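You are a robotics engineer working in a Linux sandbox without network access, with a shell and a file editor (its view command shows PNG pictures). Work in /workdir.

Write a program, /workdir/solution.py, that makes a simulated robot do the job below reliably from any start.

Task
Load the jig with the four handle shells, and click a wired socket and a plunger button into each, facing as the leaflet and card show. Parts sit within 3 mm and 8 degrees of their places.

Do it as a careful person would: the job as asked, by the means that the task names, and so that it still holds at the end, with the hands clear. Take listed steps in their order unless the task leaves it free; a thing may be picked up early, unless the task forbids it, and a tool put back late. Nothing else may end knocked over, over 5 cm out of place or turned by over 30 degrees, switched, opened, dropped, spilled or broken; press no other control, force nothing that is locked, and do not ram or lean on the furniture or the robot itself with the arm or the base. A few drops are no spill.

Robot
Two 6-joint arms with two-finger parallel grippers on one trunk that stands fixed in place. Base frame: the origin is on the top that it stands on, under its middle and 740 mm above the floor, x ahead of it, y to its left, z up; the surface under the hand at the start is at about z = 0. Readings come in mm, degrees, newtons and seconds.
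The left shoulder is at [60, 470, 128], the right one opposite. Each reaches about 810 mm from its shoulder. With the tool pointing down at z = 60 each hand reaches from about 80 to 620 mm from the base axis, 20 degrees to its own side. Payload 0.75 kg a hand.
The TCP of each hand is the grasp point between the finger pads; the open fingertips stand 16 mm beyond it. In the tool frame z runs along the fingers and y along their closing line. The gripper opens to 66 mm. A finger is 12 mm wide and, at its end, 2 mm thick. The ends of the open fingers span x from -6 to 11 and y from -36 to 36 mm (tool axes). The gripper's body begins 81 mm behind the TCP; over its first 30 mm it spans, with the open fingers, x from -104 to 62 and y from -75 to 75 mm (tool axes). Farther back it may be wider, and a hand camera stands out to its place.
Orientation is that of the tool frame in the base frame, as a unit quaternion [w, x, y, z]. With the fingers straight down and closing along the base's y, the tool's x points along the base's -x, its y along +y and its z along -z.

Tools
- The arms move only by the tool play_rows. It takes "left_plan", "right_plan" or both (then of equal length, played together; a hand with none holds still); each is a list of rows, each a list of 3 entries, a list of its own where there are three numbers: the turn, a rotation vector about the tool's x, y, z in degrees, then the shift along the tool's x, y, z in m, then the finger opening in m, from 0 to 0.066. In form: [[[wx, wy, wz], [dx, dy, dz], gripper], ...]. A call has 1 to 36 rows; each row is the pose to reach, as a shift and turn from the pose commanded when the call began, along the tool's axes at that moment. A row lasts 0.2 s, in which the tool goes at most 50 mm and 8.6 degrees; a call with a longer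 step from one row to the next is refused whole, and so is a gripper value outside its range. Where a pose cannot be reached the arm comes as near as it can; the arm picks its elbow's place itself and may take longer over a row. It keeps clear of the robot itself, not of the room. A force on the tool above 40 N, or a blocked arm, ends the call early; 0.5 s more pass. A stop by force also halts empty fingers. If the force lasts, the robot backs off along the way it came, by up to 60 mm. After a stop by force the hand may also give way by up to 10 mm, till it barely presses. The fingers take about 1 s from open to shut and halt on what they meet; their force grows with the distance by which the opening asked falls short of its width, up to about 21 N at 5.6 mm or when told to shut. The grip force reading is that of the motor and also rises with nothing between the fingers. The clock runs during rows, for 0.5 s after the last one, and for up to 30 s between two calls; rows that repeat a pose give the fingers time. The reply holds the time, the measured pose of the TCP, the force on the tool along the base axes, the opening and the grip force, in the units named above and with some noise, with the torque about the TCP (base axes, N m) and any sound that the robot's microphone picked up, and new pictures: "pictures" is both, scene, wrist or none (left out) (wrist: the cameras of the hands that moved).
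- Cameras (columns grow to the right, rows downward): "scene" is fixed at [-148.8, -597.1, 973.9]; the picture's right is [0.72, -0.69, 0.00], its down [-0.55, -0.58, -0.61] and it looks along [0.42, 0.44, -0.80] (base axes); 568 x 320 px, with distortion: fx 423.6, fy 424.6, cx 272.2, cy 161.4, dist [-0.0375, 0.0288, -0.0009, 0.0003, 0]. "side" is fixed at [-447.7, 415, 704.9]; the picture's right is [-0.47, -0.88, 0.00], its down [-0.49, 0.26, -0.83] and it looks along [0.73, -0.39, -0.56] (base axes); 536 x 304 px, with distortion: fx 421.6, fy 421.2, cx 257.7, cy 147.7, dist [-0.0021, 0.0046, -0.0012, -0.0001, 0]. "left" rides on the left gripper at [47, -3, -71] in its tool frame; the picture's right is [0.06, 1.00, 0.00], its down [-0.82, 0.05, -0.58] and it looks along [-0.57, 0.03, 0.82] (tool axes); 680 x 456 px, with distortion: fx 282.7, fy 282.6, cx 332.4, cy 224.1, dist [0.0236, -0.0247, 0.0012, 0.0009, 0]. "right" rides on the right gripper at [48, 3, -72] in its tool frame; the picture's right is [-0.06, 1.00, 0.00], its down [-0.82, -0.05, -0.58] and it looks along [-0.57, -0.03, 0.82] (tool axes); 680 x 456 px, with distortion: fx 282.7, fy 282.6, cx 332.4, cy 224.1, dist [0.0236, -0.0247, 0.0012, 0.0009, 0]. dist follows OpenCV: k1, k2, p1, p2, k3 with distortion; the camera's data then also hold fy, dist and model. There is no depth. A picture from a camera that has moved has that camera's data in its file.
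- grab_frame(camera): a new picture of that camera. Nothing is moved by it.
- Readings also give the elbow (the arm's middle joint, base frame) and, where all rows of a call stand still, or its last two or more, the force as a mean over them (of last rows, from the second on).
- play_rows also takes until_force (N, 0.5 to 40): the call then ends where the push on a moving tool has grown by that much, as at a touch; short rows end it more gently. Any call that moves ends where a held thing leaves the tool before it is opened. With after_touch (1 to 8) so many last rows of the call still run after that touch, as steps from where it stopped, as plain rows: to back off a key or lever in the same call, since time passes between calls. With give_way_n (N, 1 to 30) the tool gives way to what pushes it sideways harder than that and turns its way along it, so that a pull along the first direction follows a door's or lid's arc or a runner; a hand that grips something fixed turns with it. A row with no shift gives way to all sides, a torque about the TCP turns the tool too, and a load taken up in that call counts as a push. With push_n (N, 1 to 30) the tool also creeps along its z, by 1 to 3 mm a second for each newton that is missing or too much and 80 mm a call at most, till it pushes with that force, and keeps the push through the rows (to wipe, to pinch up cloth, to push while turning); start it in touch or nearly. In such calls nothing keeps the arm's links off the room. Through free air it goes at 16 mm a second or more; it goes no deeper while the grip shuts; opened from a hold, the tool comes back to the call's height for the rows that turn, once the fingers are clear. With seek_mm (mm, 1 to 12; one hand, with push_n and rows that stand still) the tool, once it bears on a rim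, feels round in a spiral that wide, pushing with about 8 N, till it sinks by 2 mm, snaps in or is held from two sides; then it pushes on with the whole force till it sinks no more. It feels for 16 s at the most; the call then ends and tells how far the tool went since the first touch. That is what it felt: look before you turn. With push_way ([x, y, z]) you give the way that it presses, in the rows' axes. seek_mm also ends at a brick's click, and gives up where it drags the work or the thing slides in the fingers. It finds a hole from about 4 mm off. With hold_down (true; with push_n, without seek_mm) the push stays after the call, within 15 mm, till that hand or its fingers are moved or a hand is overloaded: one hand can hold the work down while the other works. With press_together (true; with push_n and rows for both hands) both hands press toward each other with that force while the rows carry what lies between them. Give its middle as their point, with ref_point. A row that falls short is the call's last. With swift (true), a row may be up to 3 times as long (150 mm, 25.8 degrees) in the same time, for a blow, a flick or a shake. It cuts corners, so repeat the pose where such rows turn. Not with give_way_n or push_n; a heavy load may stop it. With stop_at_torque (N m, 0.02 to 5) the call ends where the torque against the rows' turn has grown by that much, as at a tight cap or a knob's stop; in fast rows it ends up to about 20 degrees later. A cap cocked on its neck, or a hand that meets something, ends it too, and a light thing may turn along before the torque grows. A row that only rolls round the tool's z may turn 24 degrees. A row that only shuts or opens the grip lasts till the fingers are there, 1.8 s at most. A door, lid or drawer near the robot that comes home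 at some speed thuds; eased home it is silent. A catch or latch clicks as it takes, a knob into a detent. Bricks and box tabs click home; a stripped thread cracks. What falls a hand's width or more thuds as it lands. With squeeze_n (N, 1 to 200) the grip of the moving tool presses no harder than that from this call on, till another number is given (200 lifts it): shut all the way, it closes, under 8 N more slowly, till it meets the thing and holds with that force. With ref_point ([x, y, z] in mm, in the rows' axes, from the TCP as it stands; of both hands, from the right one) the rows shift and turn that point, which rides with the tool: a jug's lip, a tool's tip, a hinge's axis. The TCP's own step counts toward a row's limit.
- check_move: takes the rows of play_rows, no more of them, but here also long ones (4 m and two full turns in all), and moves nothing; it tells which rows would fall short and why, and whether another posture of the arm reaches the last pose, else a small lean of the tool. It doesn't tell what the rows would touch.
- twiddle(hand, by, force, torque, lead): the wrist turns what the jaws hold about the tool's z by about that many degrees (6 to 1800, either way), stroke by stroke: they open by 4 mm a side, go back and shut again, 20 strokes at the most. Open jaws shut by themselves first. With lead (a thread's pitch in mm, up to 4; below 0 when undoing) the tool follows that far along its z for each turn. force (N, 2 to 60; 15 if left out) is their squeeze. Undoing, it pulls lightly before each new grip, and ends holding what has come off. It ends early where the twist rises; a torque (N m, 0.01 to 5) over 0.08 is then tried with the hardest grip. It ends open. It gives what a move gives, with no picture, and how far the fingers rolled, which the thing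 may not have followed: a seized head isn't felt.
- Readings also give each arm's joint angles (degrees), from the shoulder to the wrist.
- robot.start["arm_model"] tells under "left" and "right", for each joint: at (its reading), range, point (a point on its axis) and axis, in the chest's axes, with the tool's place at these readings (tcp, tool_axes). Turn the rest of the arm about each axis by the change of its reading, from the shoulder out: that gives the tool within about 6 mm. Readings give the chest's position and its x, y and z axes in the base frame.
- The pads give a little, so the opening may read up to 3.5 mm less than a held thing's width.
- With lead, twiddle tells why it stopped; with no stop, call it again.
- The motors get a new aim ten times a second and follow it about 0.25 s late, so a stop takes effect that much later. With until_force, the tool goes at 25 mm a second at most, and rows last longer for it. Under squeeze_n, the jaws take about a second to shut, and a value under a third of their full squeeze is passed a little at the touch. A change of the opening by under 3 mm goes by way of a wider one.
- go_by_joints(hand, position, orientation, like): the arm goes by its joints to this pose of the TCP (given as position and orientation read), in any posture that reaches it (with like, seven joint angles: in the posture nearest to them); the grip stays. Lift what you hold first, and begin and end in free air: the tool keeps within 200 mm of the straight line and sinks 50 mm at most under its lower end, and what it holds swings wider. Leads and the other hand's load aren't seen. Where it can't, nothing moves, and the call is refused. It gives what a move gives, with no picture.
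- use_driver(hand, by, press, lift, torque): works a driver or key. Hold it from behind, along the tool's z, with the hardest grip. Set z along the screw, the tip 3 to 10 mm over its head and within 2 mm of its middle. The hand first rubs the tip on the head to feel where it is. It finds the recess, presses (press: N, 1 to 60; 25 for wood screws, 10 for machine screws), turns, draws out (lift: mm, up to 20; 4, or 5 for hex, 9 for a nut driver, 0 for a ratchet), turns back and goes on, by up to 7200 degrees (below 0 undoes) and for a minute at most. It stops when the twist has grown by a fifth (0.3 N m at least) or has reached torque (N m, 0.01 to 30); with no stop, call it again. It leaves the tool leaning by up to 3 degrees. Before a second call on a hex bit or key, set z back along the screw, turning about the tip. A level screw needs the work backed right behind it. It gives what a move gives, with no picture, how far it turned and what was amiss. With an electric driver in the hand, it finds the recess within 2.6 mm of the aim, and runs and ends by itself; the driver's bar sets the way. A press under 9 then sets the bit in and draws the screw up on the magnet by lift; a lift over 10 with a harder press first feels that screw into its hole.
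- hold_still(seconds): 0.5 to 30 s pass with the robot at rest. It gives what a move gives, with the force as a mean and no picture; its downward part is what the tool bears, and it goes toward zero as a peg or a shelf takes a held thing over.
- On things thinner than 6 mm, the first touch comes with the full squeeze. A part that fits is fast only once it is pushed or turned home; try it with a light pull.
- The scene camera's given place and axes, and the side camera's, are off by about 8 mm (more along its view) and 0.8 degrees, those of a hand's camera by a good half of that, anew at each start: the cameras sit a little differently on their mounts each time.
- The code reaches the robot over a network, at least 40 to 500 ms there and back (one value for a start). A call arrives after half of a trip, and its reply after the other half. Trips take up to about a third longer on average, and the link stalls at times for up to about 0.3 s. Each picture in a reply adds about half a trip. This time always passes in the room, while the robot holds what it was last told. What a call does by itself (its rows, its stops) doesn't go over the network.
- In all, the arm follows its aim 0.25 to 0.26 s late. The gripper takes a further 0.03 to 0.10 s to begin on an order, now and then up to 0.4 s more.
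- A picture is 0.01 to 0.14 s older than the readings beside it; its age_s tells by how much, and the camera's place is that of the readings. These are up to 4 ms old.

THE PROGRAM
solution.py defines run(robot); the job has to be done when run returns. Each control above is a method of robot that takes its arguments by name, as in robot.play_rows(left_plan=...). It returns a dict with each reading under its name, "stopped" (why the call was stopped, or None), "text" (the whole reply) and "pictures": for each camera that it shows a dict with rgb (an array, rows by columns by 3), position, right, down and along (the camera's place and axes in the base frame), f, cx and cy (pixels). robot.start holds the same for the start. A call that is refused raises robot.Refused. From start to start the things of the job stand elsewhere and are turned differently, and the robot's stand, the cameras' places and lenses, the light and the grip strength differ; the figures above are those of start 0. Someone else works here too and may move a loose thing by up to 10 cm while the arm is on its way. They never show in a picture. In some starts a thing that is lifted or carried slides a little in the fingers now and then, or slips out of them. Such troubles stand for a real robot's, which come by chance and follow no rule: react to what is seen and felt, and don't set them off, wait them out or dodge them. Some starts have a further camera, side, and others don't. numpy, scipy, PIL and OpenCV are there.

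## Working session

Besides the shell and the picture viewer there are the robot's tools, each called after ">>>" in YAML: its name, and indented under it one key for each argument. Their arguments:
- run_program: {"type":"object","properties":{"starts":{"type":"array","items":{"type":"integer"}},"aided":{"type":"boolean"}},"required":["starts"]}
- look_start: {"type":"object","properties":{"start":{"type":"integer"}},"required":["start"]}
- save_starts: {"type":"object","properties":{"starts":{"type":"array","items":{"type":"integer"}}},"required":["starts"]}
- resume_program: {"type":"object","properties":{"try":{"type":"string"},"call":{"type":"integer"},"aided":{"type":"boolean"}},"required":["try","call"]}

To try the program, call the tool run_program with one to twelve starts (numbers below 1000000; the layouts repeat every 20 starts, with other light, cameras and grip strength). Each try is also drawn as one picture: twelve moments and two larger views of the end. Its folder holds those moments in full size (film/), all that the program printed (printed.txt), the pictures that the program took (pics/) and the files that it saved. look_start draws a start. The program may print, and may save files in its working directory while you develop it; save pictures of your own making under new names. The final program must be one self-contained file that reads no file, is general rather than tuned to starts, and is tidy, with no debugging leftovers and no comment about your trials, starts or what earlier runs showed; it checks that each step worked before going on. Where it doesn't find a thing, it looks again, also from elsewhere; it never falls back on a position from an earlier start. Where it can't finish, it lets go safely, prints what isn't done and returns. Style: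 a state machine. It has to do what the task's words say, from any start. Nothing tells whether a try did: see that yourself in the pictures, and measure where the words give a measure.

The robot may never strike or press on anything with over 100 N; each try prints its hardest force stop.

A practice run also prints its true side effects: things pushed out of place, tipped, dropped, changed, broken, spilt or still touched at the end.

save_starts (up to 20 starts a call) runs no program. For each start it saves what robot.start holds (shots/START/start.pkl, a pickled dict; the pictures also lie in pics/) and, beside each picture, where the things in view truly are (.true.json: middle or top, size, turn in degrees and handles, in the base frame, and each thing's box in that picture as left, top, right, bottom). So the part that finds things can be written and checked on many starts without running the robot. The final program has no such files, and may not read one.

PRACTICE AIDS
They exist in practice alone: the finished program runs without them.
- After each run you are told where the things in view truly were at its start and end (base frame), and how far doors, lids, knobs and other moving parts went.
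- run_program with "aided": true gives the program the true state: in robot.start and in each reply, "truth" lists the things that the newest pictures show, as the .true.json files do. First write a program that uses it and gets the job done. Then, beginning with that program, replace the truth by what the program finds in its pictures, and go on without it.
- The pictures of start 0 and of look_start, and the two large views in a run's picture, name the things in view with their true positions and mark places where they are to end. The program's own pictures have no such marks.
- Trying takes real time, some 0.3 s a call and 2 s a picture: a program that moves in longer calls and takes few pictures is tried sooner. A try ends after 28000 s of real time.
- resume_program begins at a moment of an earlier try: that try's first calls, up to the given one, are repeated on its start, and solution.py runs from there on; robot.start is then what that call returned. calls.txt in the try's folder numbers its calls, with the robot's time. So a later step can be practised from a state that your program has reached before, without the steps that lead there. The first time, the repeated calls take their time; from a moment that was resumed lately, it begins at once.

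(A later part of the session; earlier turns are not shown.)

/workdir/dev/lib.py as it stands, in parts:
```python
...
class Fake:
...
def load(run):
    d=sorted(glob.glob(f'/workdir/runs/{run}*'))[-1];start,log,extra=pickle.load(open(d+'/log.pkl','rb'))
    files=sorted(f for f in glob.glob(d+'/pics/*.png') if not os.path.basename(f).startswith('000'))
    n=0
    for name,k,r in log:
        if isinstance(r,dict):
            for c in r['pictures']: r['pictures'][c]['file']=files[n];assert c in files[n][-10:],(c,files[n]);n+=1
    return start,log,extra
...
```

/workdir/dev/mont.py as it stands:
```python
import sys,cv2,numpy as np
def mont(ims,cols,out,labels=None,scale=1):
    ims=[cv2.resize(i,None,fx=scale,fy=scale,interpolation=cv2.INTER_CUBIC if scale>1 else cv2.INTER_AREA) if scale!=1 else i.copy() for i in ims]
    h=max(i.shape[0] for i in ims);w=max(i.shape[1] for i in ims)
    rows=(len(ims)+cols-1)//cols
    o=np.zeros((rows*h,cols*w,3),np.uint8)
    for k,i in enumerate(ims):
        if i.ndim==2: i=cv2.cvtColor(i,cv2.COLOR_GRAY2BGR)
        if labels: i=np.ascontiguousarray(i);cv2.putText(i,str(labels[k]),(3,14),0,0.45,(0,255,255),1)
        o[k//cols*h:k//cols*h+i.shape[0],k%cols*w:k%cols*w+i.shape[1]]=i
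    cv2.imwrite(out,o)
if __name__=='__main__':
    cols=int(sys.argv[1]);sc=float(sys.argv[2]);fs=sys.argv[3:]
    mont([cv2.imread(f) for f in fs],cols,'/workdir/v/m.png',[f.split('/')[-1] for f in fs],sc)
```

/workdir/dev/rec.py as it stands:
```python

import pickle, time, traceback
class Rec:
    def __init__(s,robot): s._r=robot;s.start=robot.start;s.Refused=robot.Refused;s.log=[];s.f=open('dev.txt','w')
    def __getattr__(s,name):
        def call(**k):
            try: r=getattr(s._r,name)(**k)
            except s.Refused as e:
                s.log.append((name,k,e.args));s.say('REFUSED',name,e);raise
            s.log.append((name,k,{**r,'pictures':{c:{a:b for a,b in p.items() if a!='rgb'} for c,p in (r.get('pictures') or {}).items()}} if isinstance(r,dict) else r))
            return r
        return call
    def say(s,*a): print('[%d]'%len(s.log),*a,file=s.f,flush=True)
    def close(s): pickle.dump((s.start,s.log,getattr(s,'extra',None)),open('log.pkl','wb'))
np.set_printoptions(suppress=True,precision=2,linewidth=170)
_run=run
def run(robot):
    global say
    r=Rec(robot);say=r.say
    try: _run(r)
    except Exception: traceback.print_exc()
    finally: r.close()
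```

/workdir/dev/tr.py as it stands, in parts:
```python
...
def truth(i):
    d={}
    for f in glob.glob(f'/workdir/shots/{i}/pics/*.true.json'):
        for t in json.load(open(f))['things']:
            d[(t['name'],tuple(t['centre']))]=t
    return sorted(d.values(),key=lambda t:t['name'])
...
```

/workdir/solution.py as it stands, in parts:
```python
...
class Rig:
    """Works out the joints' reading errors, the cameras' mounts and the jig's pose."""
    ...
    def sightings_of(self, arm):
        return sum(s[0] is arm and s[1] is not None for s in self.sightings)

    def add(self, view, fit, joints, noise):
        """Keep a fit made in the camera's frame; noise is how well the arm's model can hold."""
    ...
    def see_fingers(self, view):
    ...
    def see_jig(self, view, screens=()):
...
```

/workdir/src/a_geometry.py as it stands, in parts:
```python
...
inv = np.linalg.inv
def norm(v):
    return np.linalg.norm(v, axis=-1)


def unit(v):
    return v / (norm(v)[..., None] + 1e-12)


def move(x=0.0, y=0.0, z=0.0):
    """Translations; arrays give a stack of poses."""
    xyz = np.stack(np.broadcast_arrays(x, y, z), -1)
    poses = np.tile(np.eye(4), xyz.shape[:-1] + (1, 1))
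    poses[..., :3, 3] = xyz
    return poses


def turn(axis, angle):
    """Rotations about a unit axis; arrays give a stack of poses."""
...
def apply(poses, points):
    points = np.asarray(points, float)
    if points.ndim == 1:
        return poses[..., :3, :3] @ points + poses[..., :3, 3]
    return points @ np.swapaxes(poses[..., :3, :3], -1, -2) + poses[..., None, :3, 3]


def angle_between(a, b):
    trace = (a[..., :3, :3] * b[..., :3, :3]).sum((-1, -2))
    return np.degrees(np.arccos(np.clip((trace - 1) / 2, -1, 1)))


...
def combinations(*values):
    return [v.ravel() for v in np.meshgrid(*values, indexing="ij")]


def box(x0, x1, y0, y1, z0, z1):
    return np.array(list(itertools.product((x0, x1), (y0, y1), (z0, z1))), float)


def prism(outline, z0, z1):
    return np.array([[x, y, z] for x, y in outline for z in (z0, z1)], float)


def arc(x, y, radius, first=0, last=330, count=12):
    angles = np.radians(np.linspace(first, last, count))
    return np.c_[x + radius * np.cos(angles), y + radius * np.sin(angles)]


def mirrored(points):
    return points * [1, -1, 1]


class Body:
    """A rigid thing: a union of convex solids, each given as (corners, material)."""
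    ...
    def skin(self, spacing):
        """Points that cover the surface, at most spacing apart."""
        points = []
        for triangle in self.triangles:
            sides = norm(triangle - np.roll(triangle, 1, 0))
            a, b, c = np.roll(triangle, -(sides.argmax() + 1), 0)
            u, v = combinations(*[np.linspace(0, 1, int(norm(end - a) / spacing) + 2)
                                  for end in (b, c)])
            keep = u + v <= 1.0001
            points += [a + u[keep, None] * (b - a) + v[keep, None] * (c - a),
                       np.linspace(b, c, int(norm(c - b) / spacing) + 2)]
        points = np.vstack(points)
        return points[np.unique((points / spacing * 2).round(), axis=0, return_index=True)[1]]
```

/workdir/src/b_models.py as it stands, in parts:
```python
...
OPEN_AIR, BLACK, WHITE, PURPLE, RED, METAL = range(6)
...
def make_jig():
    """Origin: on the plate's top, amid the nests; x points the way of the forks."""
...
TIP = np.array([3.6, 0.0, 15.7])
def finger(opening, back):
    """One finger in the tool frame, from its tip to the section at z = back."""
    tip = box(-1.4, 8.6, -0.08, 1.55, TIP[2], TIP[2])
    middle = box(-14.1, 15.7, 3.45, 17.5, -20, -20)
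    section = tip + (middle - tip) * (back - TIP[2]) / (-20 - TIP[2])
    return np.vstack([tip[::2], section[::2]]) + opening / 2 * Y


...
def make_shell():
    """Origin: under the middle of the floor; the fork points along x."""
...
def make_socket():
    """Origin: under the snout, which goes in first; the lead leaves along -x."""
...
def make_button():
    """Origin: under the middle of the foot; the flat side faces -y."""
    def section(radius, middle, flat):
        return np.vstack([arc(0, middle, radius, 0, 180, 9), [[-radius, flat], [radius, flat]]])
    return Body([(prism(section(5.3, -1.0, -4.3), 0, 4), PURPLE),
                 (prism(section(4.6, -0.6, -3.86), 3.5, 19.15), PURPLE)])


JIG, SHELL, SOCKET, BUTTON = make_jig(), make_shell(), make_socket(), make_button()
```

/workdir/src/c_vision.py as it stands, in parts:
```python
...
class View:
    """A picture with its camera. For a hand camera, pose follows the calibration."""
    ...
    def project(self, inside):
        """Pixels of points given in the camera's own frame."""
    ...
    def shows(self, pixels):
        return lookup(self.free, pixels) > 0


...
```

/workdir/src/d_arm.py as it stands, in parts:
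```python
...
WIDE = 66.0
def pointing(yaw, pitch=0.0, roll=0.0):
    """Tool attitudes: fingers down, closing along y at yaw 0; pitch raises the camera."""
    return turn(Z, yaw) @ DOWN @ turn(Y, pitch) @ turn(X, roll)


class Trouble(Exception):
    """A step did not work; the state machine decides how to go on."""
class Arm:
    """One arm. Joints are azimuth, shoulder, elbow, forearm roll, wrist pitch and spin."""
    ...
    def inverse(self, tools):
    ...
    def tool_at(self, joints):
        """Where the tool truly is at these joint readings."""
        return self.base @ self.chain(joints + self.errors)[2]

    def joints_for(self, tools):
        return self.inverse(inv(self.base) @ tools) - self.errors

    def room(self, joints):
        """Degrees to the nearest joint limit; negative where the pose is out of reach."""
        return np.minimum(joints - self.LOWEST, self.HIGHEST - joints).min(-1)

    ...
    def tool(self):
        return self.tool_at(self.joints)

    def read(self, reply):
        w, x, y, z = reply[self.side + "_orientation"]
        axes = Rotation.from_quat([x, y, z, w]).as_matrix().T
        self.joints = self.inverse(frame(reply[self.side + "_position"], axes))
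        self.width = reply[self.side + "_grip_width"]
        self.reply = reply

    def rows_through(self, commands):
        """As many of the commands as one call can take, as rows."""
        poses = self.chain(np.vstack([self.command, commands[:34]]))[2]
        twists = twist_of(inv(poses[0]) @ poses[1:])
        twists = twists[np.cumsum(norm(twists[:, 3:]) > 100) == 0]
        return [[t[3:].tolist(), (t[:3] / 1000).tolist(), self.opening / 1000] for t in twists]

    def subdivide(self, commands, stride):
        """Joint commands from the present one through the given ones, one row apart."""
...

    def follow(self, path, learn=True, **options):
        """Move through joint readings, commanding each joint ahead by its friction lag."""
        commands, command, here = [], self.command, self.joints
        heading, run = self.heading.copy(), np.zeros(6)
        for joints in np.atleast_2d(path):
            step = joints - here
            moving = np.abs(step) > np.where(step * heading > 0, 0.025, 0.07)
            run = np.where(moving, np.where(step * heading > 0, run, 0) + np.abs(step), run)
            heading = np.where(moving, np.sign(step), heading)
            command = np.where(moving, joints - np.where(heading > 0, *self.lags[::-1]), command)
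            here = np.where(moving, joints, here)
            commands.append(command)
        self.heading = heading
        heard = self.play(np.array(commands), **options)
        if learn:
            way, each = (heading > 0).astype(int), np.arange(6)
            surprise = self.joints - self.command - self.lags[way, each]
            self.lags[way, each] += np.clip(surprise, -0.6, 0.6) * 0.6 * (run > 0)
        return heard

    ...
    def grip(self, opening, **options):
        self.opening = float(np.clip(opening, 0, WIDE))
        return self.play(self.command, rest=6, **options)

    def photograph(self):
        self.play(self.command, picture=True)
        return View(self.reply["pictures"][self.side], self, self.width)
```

View /workdir/v/m.png

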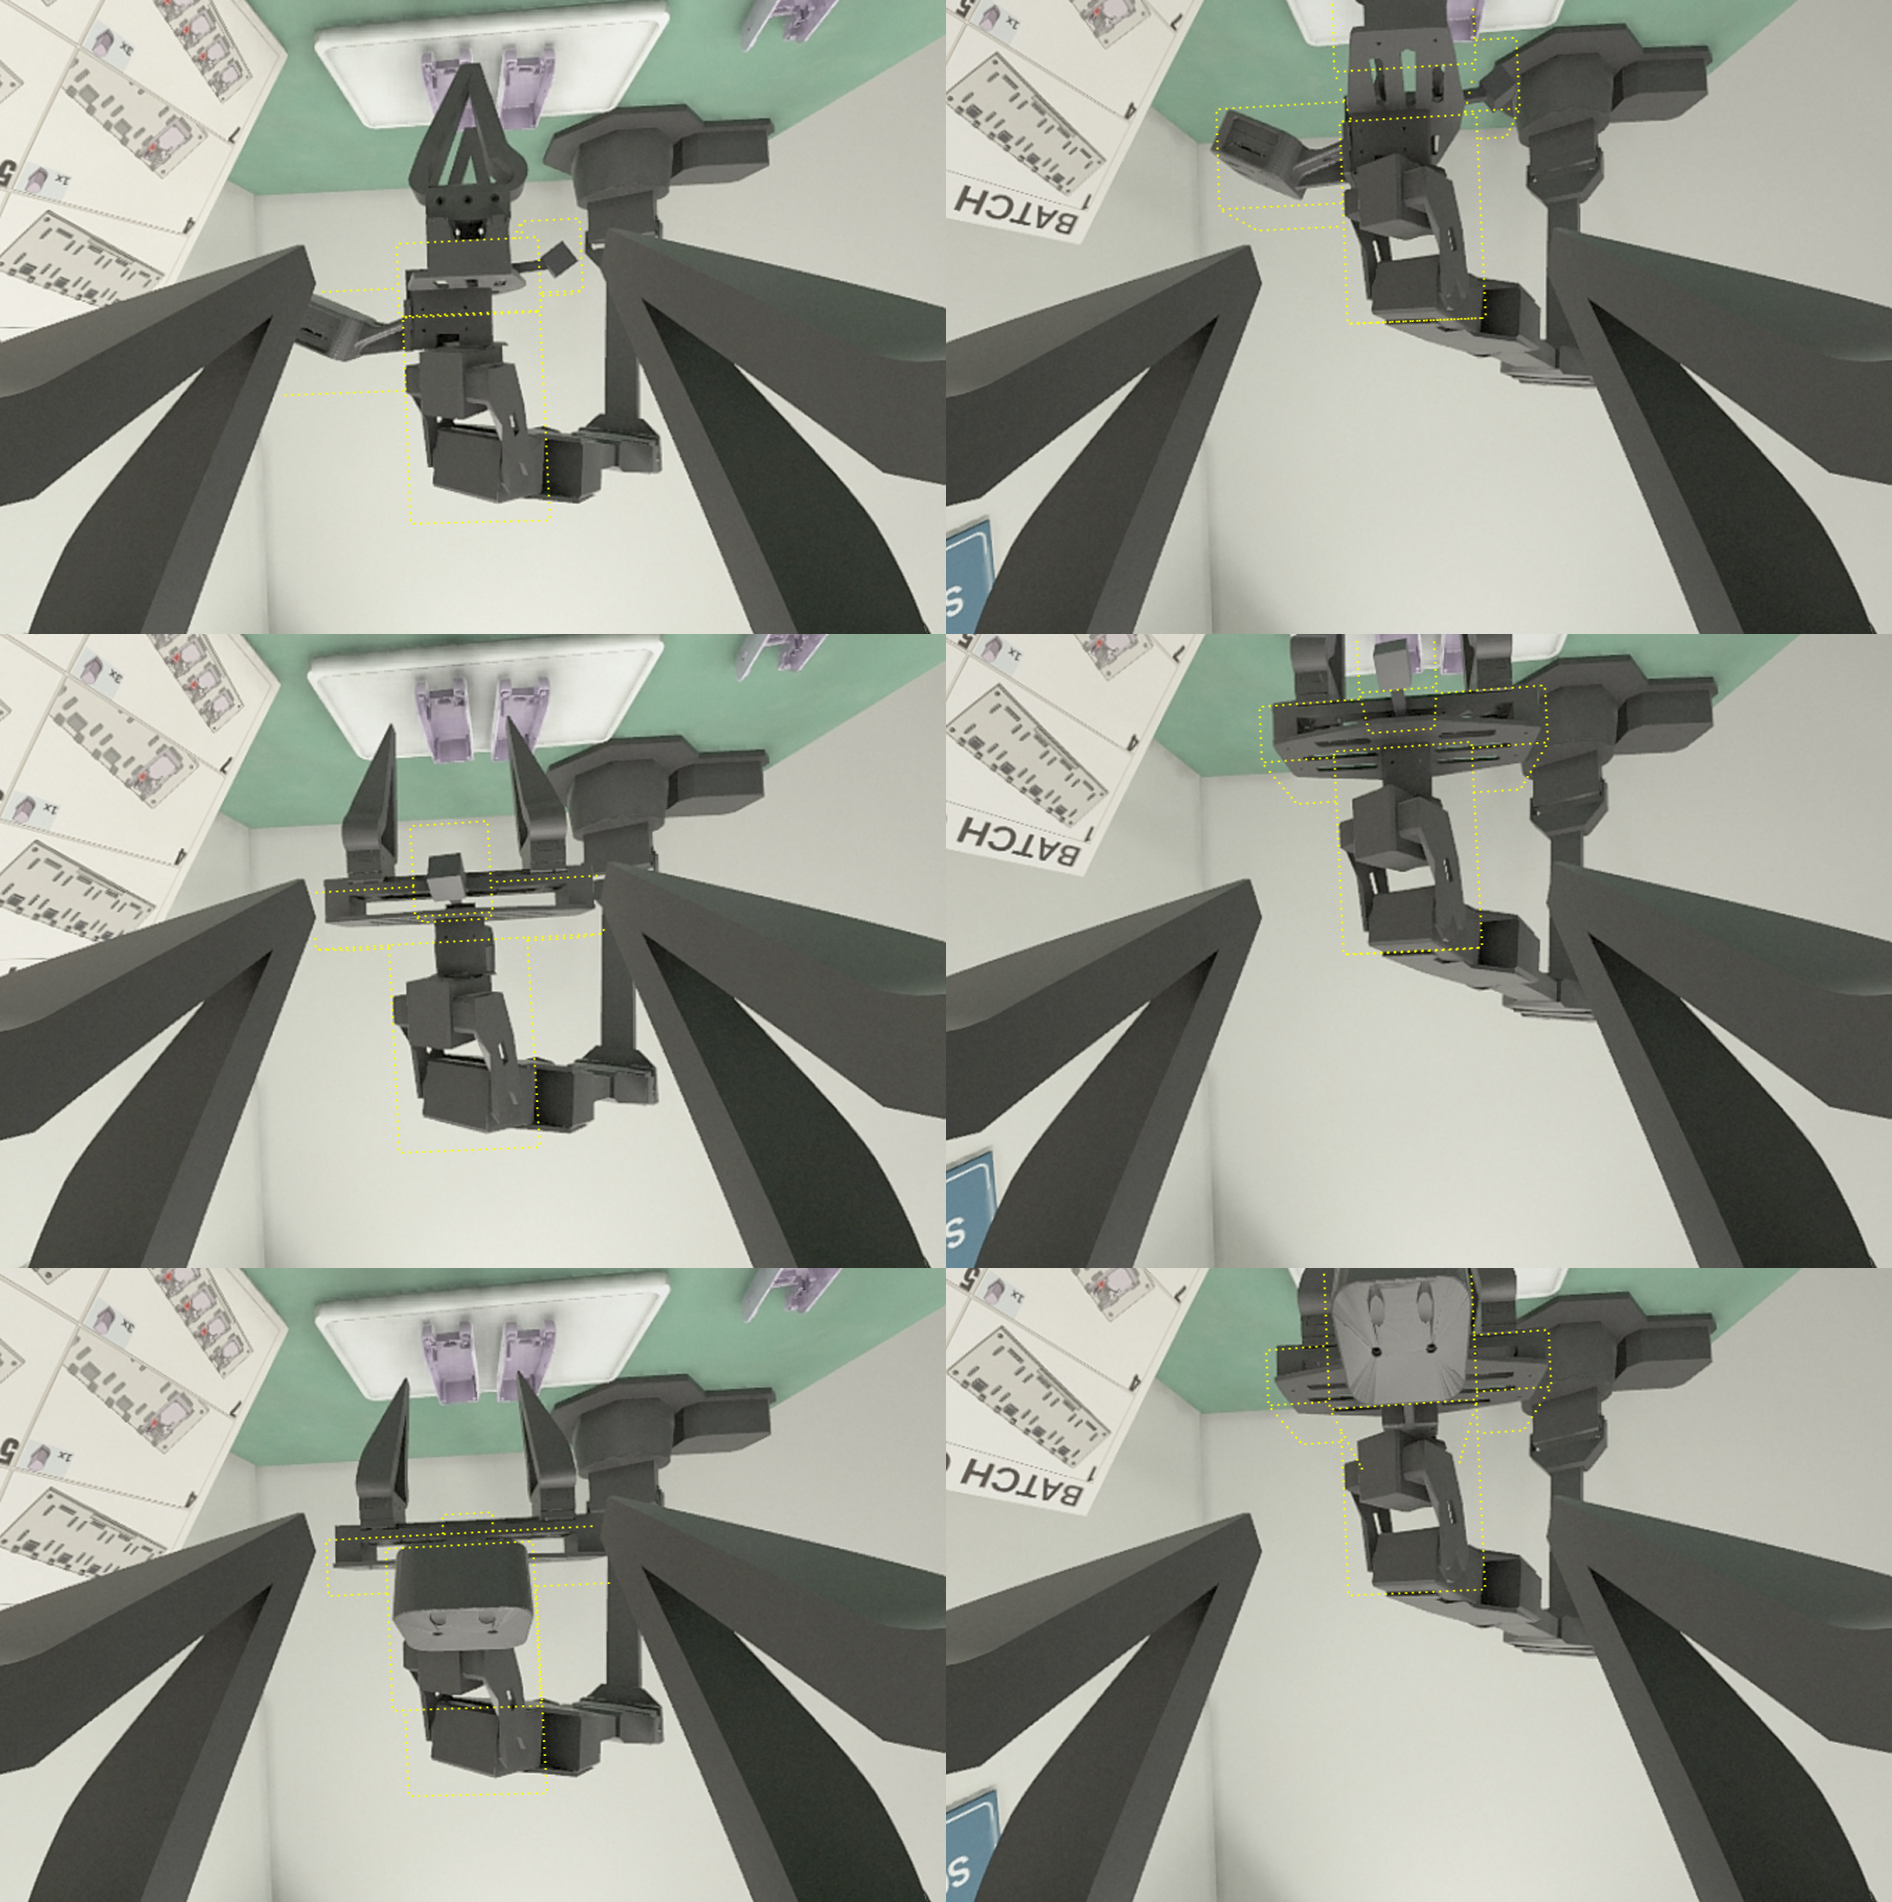

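```bash
cd /workdir/dev; cat > cov.py <<'E'
from lib import *
start,log,tags=load('007');a=Arm(Fake(start),'left');v=View(start['pictures']['left'],a,66)
xs,ys=combinations(np.arange(-150,621,20),np.arange(-520,521,20));P=np.c_[xs,ys,np.full(len(xs),8)]
r=np.minimum(norm(P[:,:2]-[60,470]),norm(P[:,:2]-[60,-470]))
W=((r>115)&(r<640)&(norm(P[:,:2])>70))*np.where((P[:,0]>30)&(P[:,0]<510)&(abs(P[:,1])<470),1,.4);P=P[W>0];W=W[W>0]
def see(T):
    c=T@a.mount;ins=apply(inv(c),P);uv=v.project(ins);ok=v.shows(uv)&(ins[:,2]>20)&(norm(ins[:,:2])<1.6*ins[:,2]);d=P-c[:3,3];res=283/norm(d)*np.sqrt(-d[:,2]/norm(d))
    return ok*np.clip(res/.8,0,1)**2
C=[]
for x,y,z,yaw,p in zip(*combinations(np.arange(-40,481,40),np.arange(60,461,40),[200,250],np.arange(-180,180,30),[-15,0,15,30])):
    T=move(x,y,z)@pointing(yaw,p);q=a.inverse(T)
    if a.room(q)<12 or q[2]<30: continue
    pts=apply(T,[[0,33,16],[0,-33,16],[-104,0,-95],[60,0,-60],[0,75,-81],[0,-75,-81]])
    if ((pts[:,0]>340+pts[:,2]*.577)&(pts[:,2]<285)&(pts[:,1]<330)).any(): continue
    if (norm(pts[:,:2]-np.c_[-.28*pts[:,2],0*pts[:,2]])<100).any() or norm(T[:2,3]-[60,470])<150: continue
    s=see(T);M=np.diag([1,-1,1,1.]);C.append(((x,y,z,yaw,p),s,see(M@T@M),q))
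print(len(C));A=np.array([c[1] for c in C]);B=np.array([c[2] for c in C])
jig=(abs(P[:,0]-265)<120)&(abs(P[:,1])<190)
def val(tot,own): return ((1-np.exp(-tot/1.2))*W).sum(-1)/W.sum()+.12*(1-np.exp(-own[...,jig]/2)).mean(-1)
n=8;S=[]
for it in range(n*4):
    if len(S)==n: S.pop(0)
    tot=(A[S]+B[S]).sum(0);S.append(int(val(tot+A+B,A[S].sum(0)+A).argmax()))
for k in S: print(tuple(int(t) for t in C[k][0]),C[k][3],(A[k][jig]>0).mean().round(2))
cnt=((A[S]>.25).sum(0)+(B[S]>.25).sum(0));print([(k,round(W[cnt==k].sum()/W.sum(),3)) for k in range(6)])
for x in np.arange(610,-151,-40): print('%4d'%x,''.join(str(min(9,cnt[m][0])) if (m:=(P[:,0]==x)&(P[:,1]==y)).any() else ' ' for y in np.arange(520,-521,-20)))
E
python cov.py
```

```text
8422
(320, 60, 250, 150, 15) [-60.73 -61.98  53.39   7.62  85.66 149.55] 0.89
(360, 180, 250, 150, 30) [-48.34 -85.98  87.94  10.49  59.74 158.65] 0.71
(160, 260, 250, -60, 15) [-63.7  -92.95  91.16  -1.   106.76  -3.87] 1.0
(400, 380, 250, -180, 30) [-20.52 -98.17  99.67  11.61  60.6  156.28] 0.01
(40, 220, 250, 30, 15) [ -83.69 -104.    100.55  -13.72   87.38 -113.79] 0.25
(-40, 180, 250, 0, 15) [-99.46 -91.11  89.39 -14.79  89.23 -99.58] 0.54
(280, 60, 250, 30, 30) [-49.59 -54.83  46.23 -30.26 102.64 -85.3 ] 0.89
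(400, 460, 250, -90, 0) [ -1.67 -82.34  78.81   0.    93.54  88.33] 0.91
[(0, np.float64(0.001)), (1, np.float64(0.007)), (2, np.float64(0.08)), (3, np.float64(0.096)), (4, np.float64(0.142)), (5, np.float64(0.138))]
 610 1123333332222222212               0111223322333333332
 570 2233333322233323344442         2444333333333333333332
 530 2333444422344455554445433   2334455555543333354333332
 490 22333345444666555555655444566466555555555554544432221
 450 23333444445556776556666667787677755667774443444443222
 410 22233344576666666656777789999777775777666555443333321
 370 22344444565666559887678778878787778976656644444444332
 330 14444444777677788799999789998789999998776677654444432
 290 24444566667667889999999999999989999999977787765554333
 250 23445566666678898999999998999999999999998655565554333
 210 23335556656778888769999779987798999989777766755544333
 170 2    5557766667788799878888888779998877777666665    2
 130         6777778877788888877888874588778887777        
  90          57666677666655555556555455677788766         
  50          555566866544554     444444676775455         
  10         124455666666554       445666555544411        
 -30        2333345566666554       4555555555442222       
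 -70 22222222223334445554444443 23444445433344222222222222
-110 22222222222223433333333333333333333222332222222222222
-150 22222222222221122333333223333333332222221122222222220
```

```bash
cd /workdir; python - <<'E'
s=open('src/b_models.py').read()
s=s.replace('''JIG, SHELL, SOCKET, BUTTON = make_jig(), make_shell(), make_socket(), make_button()
''','''def make_board(width):
    """A printed board that leans back from its front edge at y = -96."""
    corners = [[x, y, z] for x in (-width / 2, width / 2) for y, z in ((-96, 0), (96, 0), (57, 265))]
    return Body([(np.array(corners, float), WHITE)])


@functools.lru_cache(maxsize=64)
def finger_cloud(opening):
    root = box(-26, 26, 3, 26, -81, -42) + opening / 2 * Y
    points = np.vstack([Body([(finger(opening, -12), BLACK)]).skin(3.0),
                        Body([(finger(opening, -42), BLACK), (root, BLACK)]).skin(9.0)])
    return np.vstack([points, mirrored(points)])


JIG, SHELL, SOCKET, BUTTON = make_jig(), make_shell(), make_socket(), make_button()
LEAFLET, CARD = make_board(420), make_board(220)
TRAY = Body([(box(-75, 75, -145, 145, 0, 10), WHITE)]
            + [(wall * side, WHITE) for side in ([1, 1, 1], [-1, -1, 1])
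               for wall in (box(69, 75, -145, 145, 9, 16), box(-70, 70, 139, 145, 9, 16))])
BLOCK = Body([(box(-50, 50, -87, 87, 0, 12), BLACK)])
# The hand behind the fingers: rail, camera, bracket and wrist.
BULK = Body([(box(-29, 29, -75, 75, -105, -81), BLACK), (box(30, 60, -13, 13, -90, -60), BLACK),
             (box(-104, -25, -25, 25, -148, -95), BLACK),
             (box(-35, 35, -35, 35, -220, -105), BLACK)]).skin(18.0)
POST_FOOT = Body([(prism(arc(0, 0, 54), 0, 38), BLACK), (prism(arc(-5, 0, 38), 0, 85), BLACK)])
POST_AXIS = unit(np.array([-0.28, 0, 1]))
ARM_FOOT = Body([(prism(arc(0, 0, 102), 0, 22), BLACK), (prism(arc(0, 0, 58), 0, 150), BLACK)])
''')
open('src/b_models.py','w').write(s)
s=open('src/a_geometry.py').read()
s=s.replace("np.unique((points / spacing * 2).round(), axis=0","np.unique((points / spacing * 1.5).round(), axis=0")
open('src/a_geometry.py','w').write(s)
E
cat > src/f_site.py <<'E'
# --------------------------------------------------------------------------- free space

class Thing:
    """A body at a place."""

    def __init__(self, body, pose):
        self.body, self.pose = body, pose

    @property
    def centre(self):
        return apply(self.pose, self.body.centre)


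class Relief:
    """The heights of things over the table, on a grid of 1 mm."""

    CORNER, SIZE = np.array([-320, -700]), np.array([1200, 1400])

    def __init__(self, things):
        self.grown = {}
        fine, coarse = np.zeros((2, *self.SIZE), np.float32)
        for thing in things:
            large = thing.body.corners[:, 2].max() > 60
            points = apply(thing.pose, thing.body.skin(5.0 if large else 1.0))
            np.maximum.at(coarse if large else fine, self.cells(points), points[:, 2])
        self.heights = np.maximum(fine, cv2.dilate(coarse, np.ones((7, 7), np.uint8)))

    def cells(self, points):
        cells = np.clip(points[..., :2] - self.CORNER + 0.5, 0, self.SIZE - 1).astype(np.int32)
        return cells[..., 0], cells[..., 1]

    def height(self, points, margin=1):
        """The greatest height within the margin around each point."""
        if margin not in self.grown:
            disc = cv2.getStructuringElement(cv2.MORPH_ELLIPSE, (2 * margin + 1,) * 2)
            self.grown[margin] = cv2.dilate(self.heights, disc)
        return self.grown[margin][self.cells(points)]

    def gap(self, poses, points, margin):
        """For each pose, the least height of the points over what lies below them."""
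        gaps = []
        for some in np.array_split(poses.reshape(-1, 4, 4), poses.size * len(points) // 4000000 + 1):
            placed = apply(some, points)
            gaps.append((placed[..., 2] - self.height(placed, margin)).min(-1))
        return np.concatenate(gaps).reshape(poses.shape[:-2])

    def bulk_gap(self, tools):
        """Room around the hand's body, to the things below and to the robot's post."""
        placed = apply(tools, BULK[::3])
        to_post = norm(placed - (placed @ POST_AXIS)[..., None] * POST_AXIS).min(-1) - 40
        return np.minimum(self.gap(tools, BULK, 14) - 6, to_post)

    def in_sight(self, eyes, target, spare):
        """Whether a point can be seen from each eye, apart from what is within spare of it."""
        lines = target + unit(eyes - target)[..., None, :] * np.arange(spare, 110, 3)[:, None]
        return (lines[..., 2] > self.height(lines)).all(-1)


class Pilot:
    """Moves the arms through free space, one at a time."""

    def __init__(self, arms):
        self.arms, self.barred, self.parked = arms, [], set()

    def ease(self, arm, tools):
        """1 where the arm is comfortable at these poses, below 0 where it can't take them."""
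        joints = arm.joints_for(tools)
        ease = np.minimum(np.minimum(arm.room(joints) / 12, (joints[..., 2] - 17) / 22), 1)
        for owner, pose in self.barred:
            near = (norm(tools[..., :3, 3] - pose[:3, 3]) < 30) & (angle_between(tools, pose) < 20)
            ease = np.where(near & (owner is arm), -1, ease)
        return ease

    @staticmethod
    def rise(arm, tool, height):
        """Joints on the way up until the fingertips are at the height, drawn in where needed."""
        lift = max(height - apply(tool, TIP)[2], 0)
        inward = unit((arm.shoulder - tool[:3, 3]) * [1, 1, 0])
        shares = np.linspace(0, 1, int(lift / 20) + 2)[:, None]
        for pull in (0, 15, 40, 80, 130):
            path = arm.joints_for(move(*(shares * lift * Z + shares ** 2 * pull * inward).T) @ tool)
            if arm.room(path[-1]) > 3:
                break
        return path

    def route(self, arm, goal, relief, load):
        """A joint path up, across and down that keeps clear of everything."""
        cloud = np.vstack([finger_cloud(round(max(arm.width, arm.opening)))[::3], load])
        for height in (70, 100, 150, 220, 300, 380):
            up, down = self.rise(arm, arm.tool, height), self.rise(arm, goal, height)[::-1]
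            across = np.linspace(up[-1], down[0], int(np.abs(down[0] - up[-1]).max() / 2) + 2)
            tools = arm.tool_at(np.vstack([up[1:], across, down[:-1]]))
            if (relief.gap(arm.tool_at(across), cloud, 14).min() > 14
                    and relief.bulk_gap(tools).min() > min(0, relief.bulk_gap(arm.tool) - 2)):
                return np.vstack([up[1:], down])
        return None

    def travel(self, arm, goal, relief, load=np.zeros((0, 3)), onward=None):
        """Take the tool to the goal; onward is a pose that it has to reach from there."""
        for other in self.arms:
            if other is not arm:
                self.park(other, relief)
        self.go(arm, goal, relief, load, onward)

    def go(self, arm, goal, relief, load=np.zeros((0, 3)), onward=None):
        path = self.route(arm, goal, relief, load)
        beyond = np.zeros((0, 6)) if onward is None else arm.joints_for(onward)
        if path is None or not arm.can_follow(np.vstack([path, beyond])):
            self.barred.append((arm, goal if onward is None else onward))
            raise Trouble(f"the {arm.side} arm has no free way to a pose")
        self.parked.discard(arm)
        arm.follow(path, rest=2)

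    def park(self, arm, relief):
        if arm not in self.parked:
            self.go(arm, move(270, arm.sign * 430, 260) @ pointing(0), relief)
            self.parked.add(arm)

    def viewpoint(self, target, distance, relief, earlier=(), arms=None, spare=14):
        """The best arm and tool pose to look at a point, from another side than the earlier eyes."""
        yaws, pitches = combinations(np.arange(-180, 180, 15), [-25, -12, 0, 12, 25, 38])
        attitudes, best = pointing(yaws, pitches), (-np.inf, None, None)
        for arm in arms or self.arms:
            sight = apply(arm.mount, distance * np.array([0, -0.26, 0.966]))
            tools = move(*(target - apply(attitudes, sight)).T) @ attitudes
            eyes = apply(tools, arm.mount[:3, 3])
            slant = np.degrees(np.arccos(unit(eyes - target)[:, 2]))
            ease = self.ease(arm, tools)
            score = ease - np.abs(slant - 30) / 40 + relief.in_sight(eyes, target, spare) * 2
            score -= np.abs(arm.joints_for(tools) - arm.joints).max(1) / 600
            for eye in earlier:
                apart = np.degrees(np.arccos(np.clip(unit(eyes - target) @ unit(eye - target), -1, 1)))
                score -= np.maximum(50 - apart, 0) / 20
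            free = (relief.gap(tools, finger_cloud(WIDE)[::3], 14) > 8) & (relief.bulk_gap(tools) > 4)
            score[~free | (ease < 0)] = -np.inf
            if score.max() > best[0]:
                best = score.max(), arm, tools[score.argmax()]
        if best[1] is None:
            raise Trouble("a place can't be looked at")
        return best[1:]


E
python - <<'E'
s=open('/workdir/src/d_arm.py').read()
s=s.replace('''    def follow(self''','''    def can_follow(self, path):
        """Ask the robot whether it would meet itself on this joint path."""
        commands = self.subdivide(path - self.joints + self.command, 40.0)
        commands = commands[np.linspace(0, len(commands) - 1, min(len(commands), 34)).astype(int)]
        answer = self.robot.check_move(**{self.side + "_plan": self.rows_through(commands, 180)})
        return "fall short" not in answer["text"]

    def follow(self''').replace("def rows_through(self, commands):","def rows_through(self, commands, widest=100):").replace("> 100) == 0]","> widest) == 0]")
s=s.replace("self.subdivide(path - self.joints + self.command, 40.0)","self.subdivide(path, 40.0)")
open('/workdir/src/d_arm.py','w').write(s)
E
cat > dev/c1.py <<'E'
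STATIONS = [(160, 260, 250, -60, 15), (280, 60, 250, 30, 30), (-40, 180, 250, 0, 15), (40, 220, 250, 30, 15),
            (400, 460, 250, -90, 0), (400, 380, 250, 180, 30), (360, 180, 250, 150, 30), (320, 60, 250, 150, 15)]
def run(robot):
    arms=[Arm(robot,s) for s in ('left','right')];rig=Rig(arms);pilot=Pilot(arms);robot.extra=tags=[];truth={}
    def note(r):
        for t in r.get('truth') or []: truth[t['name'],tuple(t['centre'])]=t
    def snap(a,tag):
        v=a.photograph();tags.append((len(robot.log)-1,a.side,tag));note(a.reply);return v
    note(robot.start)
    fixed=[Thing(POST_FOOT,move())]+[Thing(ARM_FOOT,move(*a.shoulder[:2])) for a in arms];relief=Relief(fixed);V=[]
    for a in arms: rig.see_fingers(View(robot.start['pictures'][a.side],a,a.width))
    for a in arms:
        for k,(x,y,z,yaw,pitch) in enumerate(STATIONS):
            try: pilot.travel(a,move(x,a.sign*y,z)@pointing(a.sign*yaw,pitch),relief)
            except Trouble as e: say(k,e,robot.log[-1][2]['text']);continue
            if k==0: a.grip(14);rig.see_fingers(snap(a,'fing'));a.grip(66)
            V.append(snap(a,'survey'))
            if k in (1,4): rig.see_fingers(V[-1])
    todo=V
    for k in range(3): todo=[v for v in todo if rig.see_jig(v) is None]
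    say(rig.values,[rig.sightings_of(a) for a in arms])
    things=fixed+[Thing(JIG,rig.jig)];parts=[]
    for t in truth.values():
        B={'leaflet':LEAFLET,'detail card':CARD,'narrow foam tray':TRAY,'long parts block':BLOCK,'handle shell':SHELL}.get(t['name'])
        if B: things.append(Thing(B,move(*t['centre'])@turn(Z,t['yaw'])@move(*-B.centre)))
        if t['name'][0] in 'wp' or (B is SHELL and t['tilt']>5): parts.append(t)
    tags.append(('truth',list(truth.values())));relief=Relief(things)
    odd=lambda t:(t['tilt'] not in (0,29))*2+(t['centre'][2]>11)
    for t in sorted(sorted(parts,key=odd)[-5:],key=lambda t:-t['centre'][1]):
        eyes=[];who=None;c=np.array(t['centre']);c[2]=max(c[2],7)
        for k in range(2):
            try:
                a,g=pilot.viewpoint(c,200 if t['name'][0]=='h' else 145,relief,eyes,who,45 if t['name'][0]=='h' else 14);who=[a];pilot.travel(a,g,relief);eyes.append(snap(a,t).eye)
            except Trouble as e: say(t['name'],c,e,robot.log[-1][2]['text'][:300])
    for a in arms: pilot.park(a,relief)
E
cat src/[a-y]_*.py dev/c1.py dev/rec.py > solution.py; cd dev; python - <<'E'
from lib import *
print(len(BULK),len(finger_cloud(20)),len(SHELL.skin(1.)),len(JIG.skin(1.)));t=time.time();r=Relief([Thing(LEAFLET,move(500)),Thing(JIG,move(200,0,10)),Thing(TRAY,move(200,300,0))]);print(time.time()-t);t=time.time();r=Relief([Thing(LEAFLET,move(500)),Thing(JIG,move(200,0,10)),Thing(TRAY,move(200,300,0))]);r.height(np.zeros((1,3)),14);print(time.time()-t)
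E
```

```text
396 962 29044 126028
0.1041715145111084
0.06531047821044922
```

>>> run_program:
  starts: [23,39]
  aided: true

```text
start 23: the program ran to its end; ended at 102 s after 77 calls; force stops 0; side effects: none; picture: runs/011_start23/film.png
truly, at the start (base frame, mm): handle shell middle [579.0, 374.0, 14.0], turned -79.0 degrees; handle shell middle [275.0, 386.0, 24.0], turned 1.0 degrees; handle shell middle [180.0, 146.0, 14.0], turned -33.0 degrees; handle shell middle [400.0, 210.0, 21.0], turned -27.0 degrees; wired socket middle [247.0, -260.0, 8.0], turned -78.0 degrees; plunger button middle [233.0, -189.0, 10.0], turned 175.0 degrees; wired socket middle [489.0, -70.0, 2.0], turned 154.0 degrees; plunger button middle [213.0, -160.0, 10.0], turned -81.0 degrees; wired socket middle [203.0, -121.0, 2.0], turned 118.0 degrees; plunger button middle [468.0, 2.0, 10.0], turned -128.0 degrees; wired socket middle [492.0, -273.0, 17.0], turned -137.0 degrees; plunger button middle [421.0, 96.0, 10.0], turned -86.0 degrees; long parts block middle [379.0, -224.0, 14.0], turned -100.0 degrees; narrow foam tray middle [343.0, 378.0, 8.0], turned -81.0 degrees; leaflet middle [650.0, 50.0, 133.0], turned -92.0 degrees; detail card middle [616.0, -341.0, 133.0], turned -80.0 degrees
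truly, at the end (base frame, mm): handle shell middle [579.0, 374.0, 14.0], turned -79.0 degrees; handle shell middle [275.0, 386.0, 24.0], turned 1.0 degrees; handle shell middle [180.0, 146.0, 14.0], turned -33.0 degrees; handle shell middle [400.0, 210.0, 21.0], turned -27.0 degrees; wired socket middle [247.0, -260.0, 8.0], turned -78.0 degrees; plunger button middle [233.0, -189.0, 10.0], turned 175.0 degrees; wired socket middle [489.0, -70.0, 2.0], turned 154.0 degrees; plunger button middle [213.0, -160.0, 10.0], turned -81.0 degrees; wired socket middle [203.0, -121.0, 2.0], turned 118.0 degrees; plunger button middle [468.0, 2.0, 10.0], turned -128.0 degrees; wired socket middle [492.0, -273.0, 17.0], turned -137.0 degrees; plunger button middle [421.0, 96.0, 10.0], turned -86.0 degrees; narrow foam tray middle [343.0, 378.0, 8.0], turned -81.0 degrees; long parts block middle [379.0, -224.0, 14.0], turned -100.0 degrees; detail card middle [616.0, -341.0, 133.0], turned -80.0 degrees

start 39: the program ran to its end; ended at 119 s after 77 calls; force stops 0; side effects: none; picture: runs/011_start39/film.png
truly, at the start (base frame, mm): handle shell middle [266.0, 81.0, 19.0], turned -48.0 degrees; handle shell middle [216.0, 233.0, 24.0], turned -113.0 degrees; handle shell middle [-105.0, 74.0, 14.0], turned -113.0 degrees; handle shell middle [410.0, 246.0, 14.0], turned 67.0 degrees; wired socket middle [308.0, -218.0, 2.0], turned 42.0 degrees; plunger button middle [254.0, -83.0, 4.0], turned -73.0 degrees; wired socket middle [280.0, -106.0, 2.0], turned 14.0 degrees; wired socket middle [214.0, -458.0, 2.0], turned 113.0 degrees; plunger button middle [312.0, -15.0, 10.0], turned 16.0 degrees; wired socket middle [336.0, -341.0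, 2.0], turned 130.0 degrees; plunger button middle [79.0, -94.0, 10.0], turned 179.0 degrees; leaflet middle [477.0, -49.0, 133.0], turned -89.0 degrees; narrow foam tray middle [207.0, 230.0, 8.0], turned -88.0 degrees; long parts block middle [182.0, -304.0, 14.0], turned -93.0 degrees; detail card middle [494.0, -411.0, 133.0], turned -92.0 degrees
truly, at the end (base frame, mm): handle shell middle [266.0, 81.0, 19.0], turned -48.0 degrees; handle shell middle [216.0, 233.0, 24.0], turned -113.0 degrees; handle shell middle [-105.0, 74.0, 14.0], turned -113.0 degrees; handle shell middle [410.0, 246.0, 14.0], turned 67.0 degrees; wired socket middle [308.0, -218.0, 2.0], turned 42.0 degrees; plunger button middle [254.0, -83.0, 4.0], turned -73.0 degrees; wired socket middle [280.0, -106.0, 2.0], turned 14.0 degrees; plunger button middle [187.0, -87.0, 20.0], turned -139.0 degrees; wired socket middle [214.0, -458.0, 2.0], turned 113.0 degrees; plunger button middle [312.0, -15.0, 10.0], turned 16.0 degrees; wired socket middle [336.0, -341.0, 2.0], turned 130.0 degrees; plunger button middle [79.0, -94.0, 10.0], turned 179.0 degrees; detail card middle [494.0, -411.0, 133.0], turned -92.0 degrees; long parts block middle [182.0, -304.0, 14.0], turned -93.0 degrees; narrow foam tray middle [207.0, 230.0, 8.0], turned -88.0 degrees
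```

```bash
cd /workdir; for d in runs/011*; do cat $d/dev.txt $d/printed.txt; done
```

```text
[31] 0 the left arm has no free way to a pose left hand would fall short: row 29 (row 29: joint 6 at its end (1 is at the shoulder); short by 7.0 mm and 194.0 degrees; another posture of the arm reaches the last pose)
[32] 1 the left arm has no free way to a pose left hand would fall short: row 29 (row 29: joint 6 at its end (1 is at the shoulder); short by 7.0 mm and 194.0 degrees; another posture of the arm reaches the last pose)
[33] 2 the left arm has no free way to a pose left hand would fall short: row 29 (row 29: joint 6 at its end (1 is at the shoulder); short by 7.0 mm and 194.0 degrees; another posture of the arm reaches the last pose)
[34] 3 the left arm has no free way to a pose left hand would fall short: row 29 (row 29: joint 6 at its end (1 is at the shoulder); short by 7.0 mm and 194.0 degrees; another posture of the arm reaches the last pose)
[35] 4 the left arm has no free way to a pose left hand would fall short: row 29 (row 29: joint 6 at its end (1 is at the shoulder); short by 7.0 mm and 194.0 degrees; another posture of the arm reaches the last pose)
[36] 5 the left arm has no free way to a pose left hand would fall short: row 29 (row 29: joint 6 at its end (1 is at the shoulder); short by 7.0 mm and 194.0 degrees; another posture of the arm reaches the last pose)
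[37] 6 the left arm has no free way to a pose left hand would fall short: row 29 (row 29: joint 6 at its end (1 is at the shoulder); short by 7.0 mm and 194.0 degrees; another posture of the arm reaches the last pose)
[38] 7 the left arm has no free way to a pose left hand would fall short: row 29 (row 29: joint 6 at its end (1 is at the shoulder); short by 7.0 mm and 194.0 degrees; another posture of the arm reaches the last pose)
[38] [314.25  52.48  -0.4   -0.     0.01  -0.11  -1.03   0.23  -0.8   -1.33   4.2   -2.9   -0.23   0.11  -0.34  -0.    -0.    -0.12   0.     0.     0.     0.     0.     0.
   3.83  -0.88  -3.81  -0.31   0.24   0.18   0.     0.     0.  ] [6, 0]
[16] 3 the left arm was stopped: stopped in row 7 (left hand): the arm was blocked (upper arm on something outside); the commanded pose is now the measured one time: 28.2
left_position: [28.1, 214.2, 248.8]
left_orientation: [-0.119, -0.225, 0.967, -0.03]
left_contact_force: [-0.8, 2.2, -5.7]
left_mean force: [0.79, -10.08, 8.43]
left_torque: [-0.26, -0.09, 0.08]
left_grip_width: 66.1
left_grasp_force: 0.0
left_joint angles: [87.1, -23.7, 0.0, 110.7, 12.9, 87.2, 113.2]
left_elbow: [56.9, 536.0, 426.8]
right_position: [265.9, -433.6, 260.9]
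right_orientation: [0.01, -0.002, 1.0, 0.01]
right_contact_force: [2.1, -0.8, 0.9]
right_mean force: [0.94, 1.58, 0.54]
right_torque: [0.04, 0.01, 0.03]
right_grip_width: 66.1
right_grasp_force: 0.1
right_joint angles: [9.1, -28.9, 0.0, 111.0, 1.0, 96.6, 9.0]
right_elbow: [-32.0, -485.0, 419.7]
left joints allow a turn about the tool's z of: [280.0, -60.0]
the left upper arm leant on something, up to 36 N
chest position: [-0.1, -0.0, 128.1]
chest axes: [[1.0, 0.0, 0.0], [0.0, 1.0, 0.0], [0.0, 0.0, 1.0]]
hardest press of base, trunk or arm so far: 31 N
stops so far: 1
stopped in row 7 (left hand): the arm was blocked (upper arm on something outside); the commanded pose is now the measured one
[30] 0 the left arm has no free way to a pose left hand would fall short: row 29 (row 29: joint 6 at its end (1 is at the shoulder); short by 7.0 mm and 195.0 degrees; another posture of the arm reaches the last pose)
[31] 1 the left arm has no free way to a pose left hand would fall short: row 29 (row 29: joint 6 at its end (1 is at the shoulder); short by 7.0 mm and 195.0 degrees; another posture of the arm reaches the last pose)
[32] 2 the left arm has no free way to a pose left hand would fall short: row 29 (row 29: joint 6 at its end (1 is at the shoulder); short by 7.0 mm and 195.0 degrees; another posture of the arm reaches the last pose)
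[33] 3 the left arm has no free way to a pose left hand would fall short: row 29 (row 29: joint 6 at its end (1 is at the shoulder); short by 7.0 mm and 195.0 degrees; another posture of the arm reaches the last pose)
[34] 4 the left arm has no free way to a pose left hand would fall short: row 29 (row 29: joint 6 at its end (1 is at the shoulder); short by 7.0 mm and 195.0 degrees; another posture of the arm reaches the last pose)
[35] 5 the left arm has no free way to a pose left hand would fall short: row 29 (row 29: joint 6 at its end (1 is at the shoulder); short by 7.0 mm and 195.0 degrees; another posture of the arm reaches the last pose)
[36] 6 the left arm has no free way to a pose left hand would fall short: row 29 (row 29: joint 6 at its end (1 is at the shoulder); short by 7.0 mm and 195.0 degrees; another posture of the arm reaches the last pose)
[37] 7 the left arm has no free way to a pose left hand would fall short: row 29 (row 29: joint 6 at its end (1 is at the shoulder); short by 7.0 mm and 195.0 degrees; another posture of the arm reaches the last pose)
[37] [187.15 -40.15   1.37  -0.     0.39   0.17   3.97  -2.96  -2.83  -3.63   2.55  -5.08  -0.3    0.1   -0.61  -0.     0.    -0.31   0.     0.     0.     0.     0.     0.
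   3.12   2.76  -0.97   0.31   0.11  -0.29   0.     0.     0.  ] [4, 0]
```

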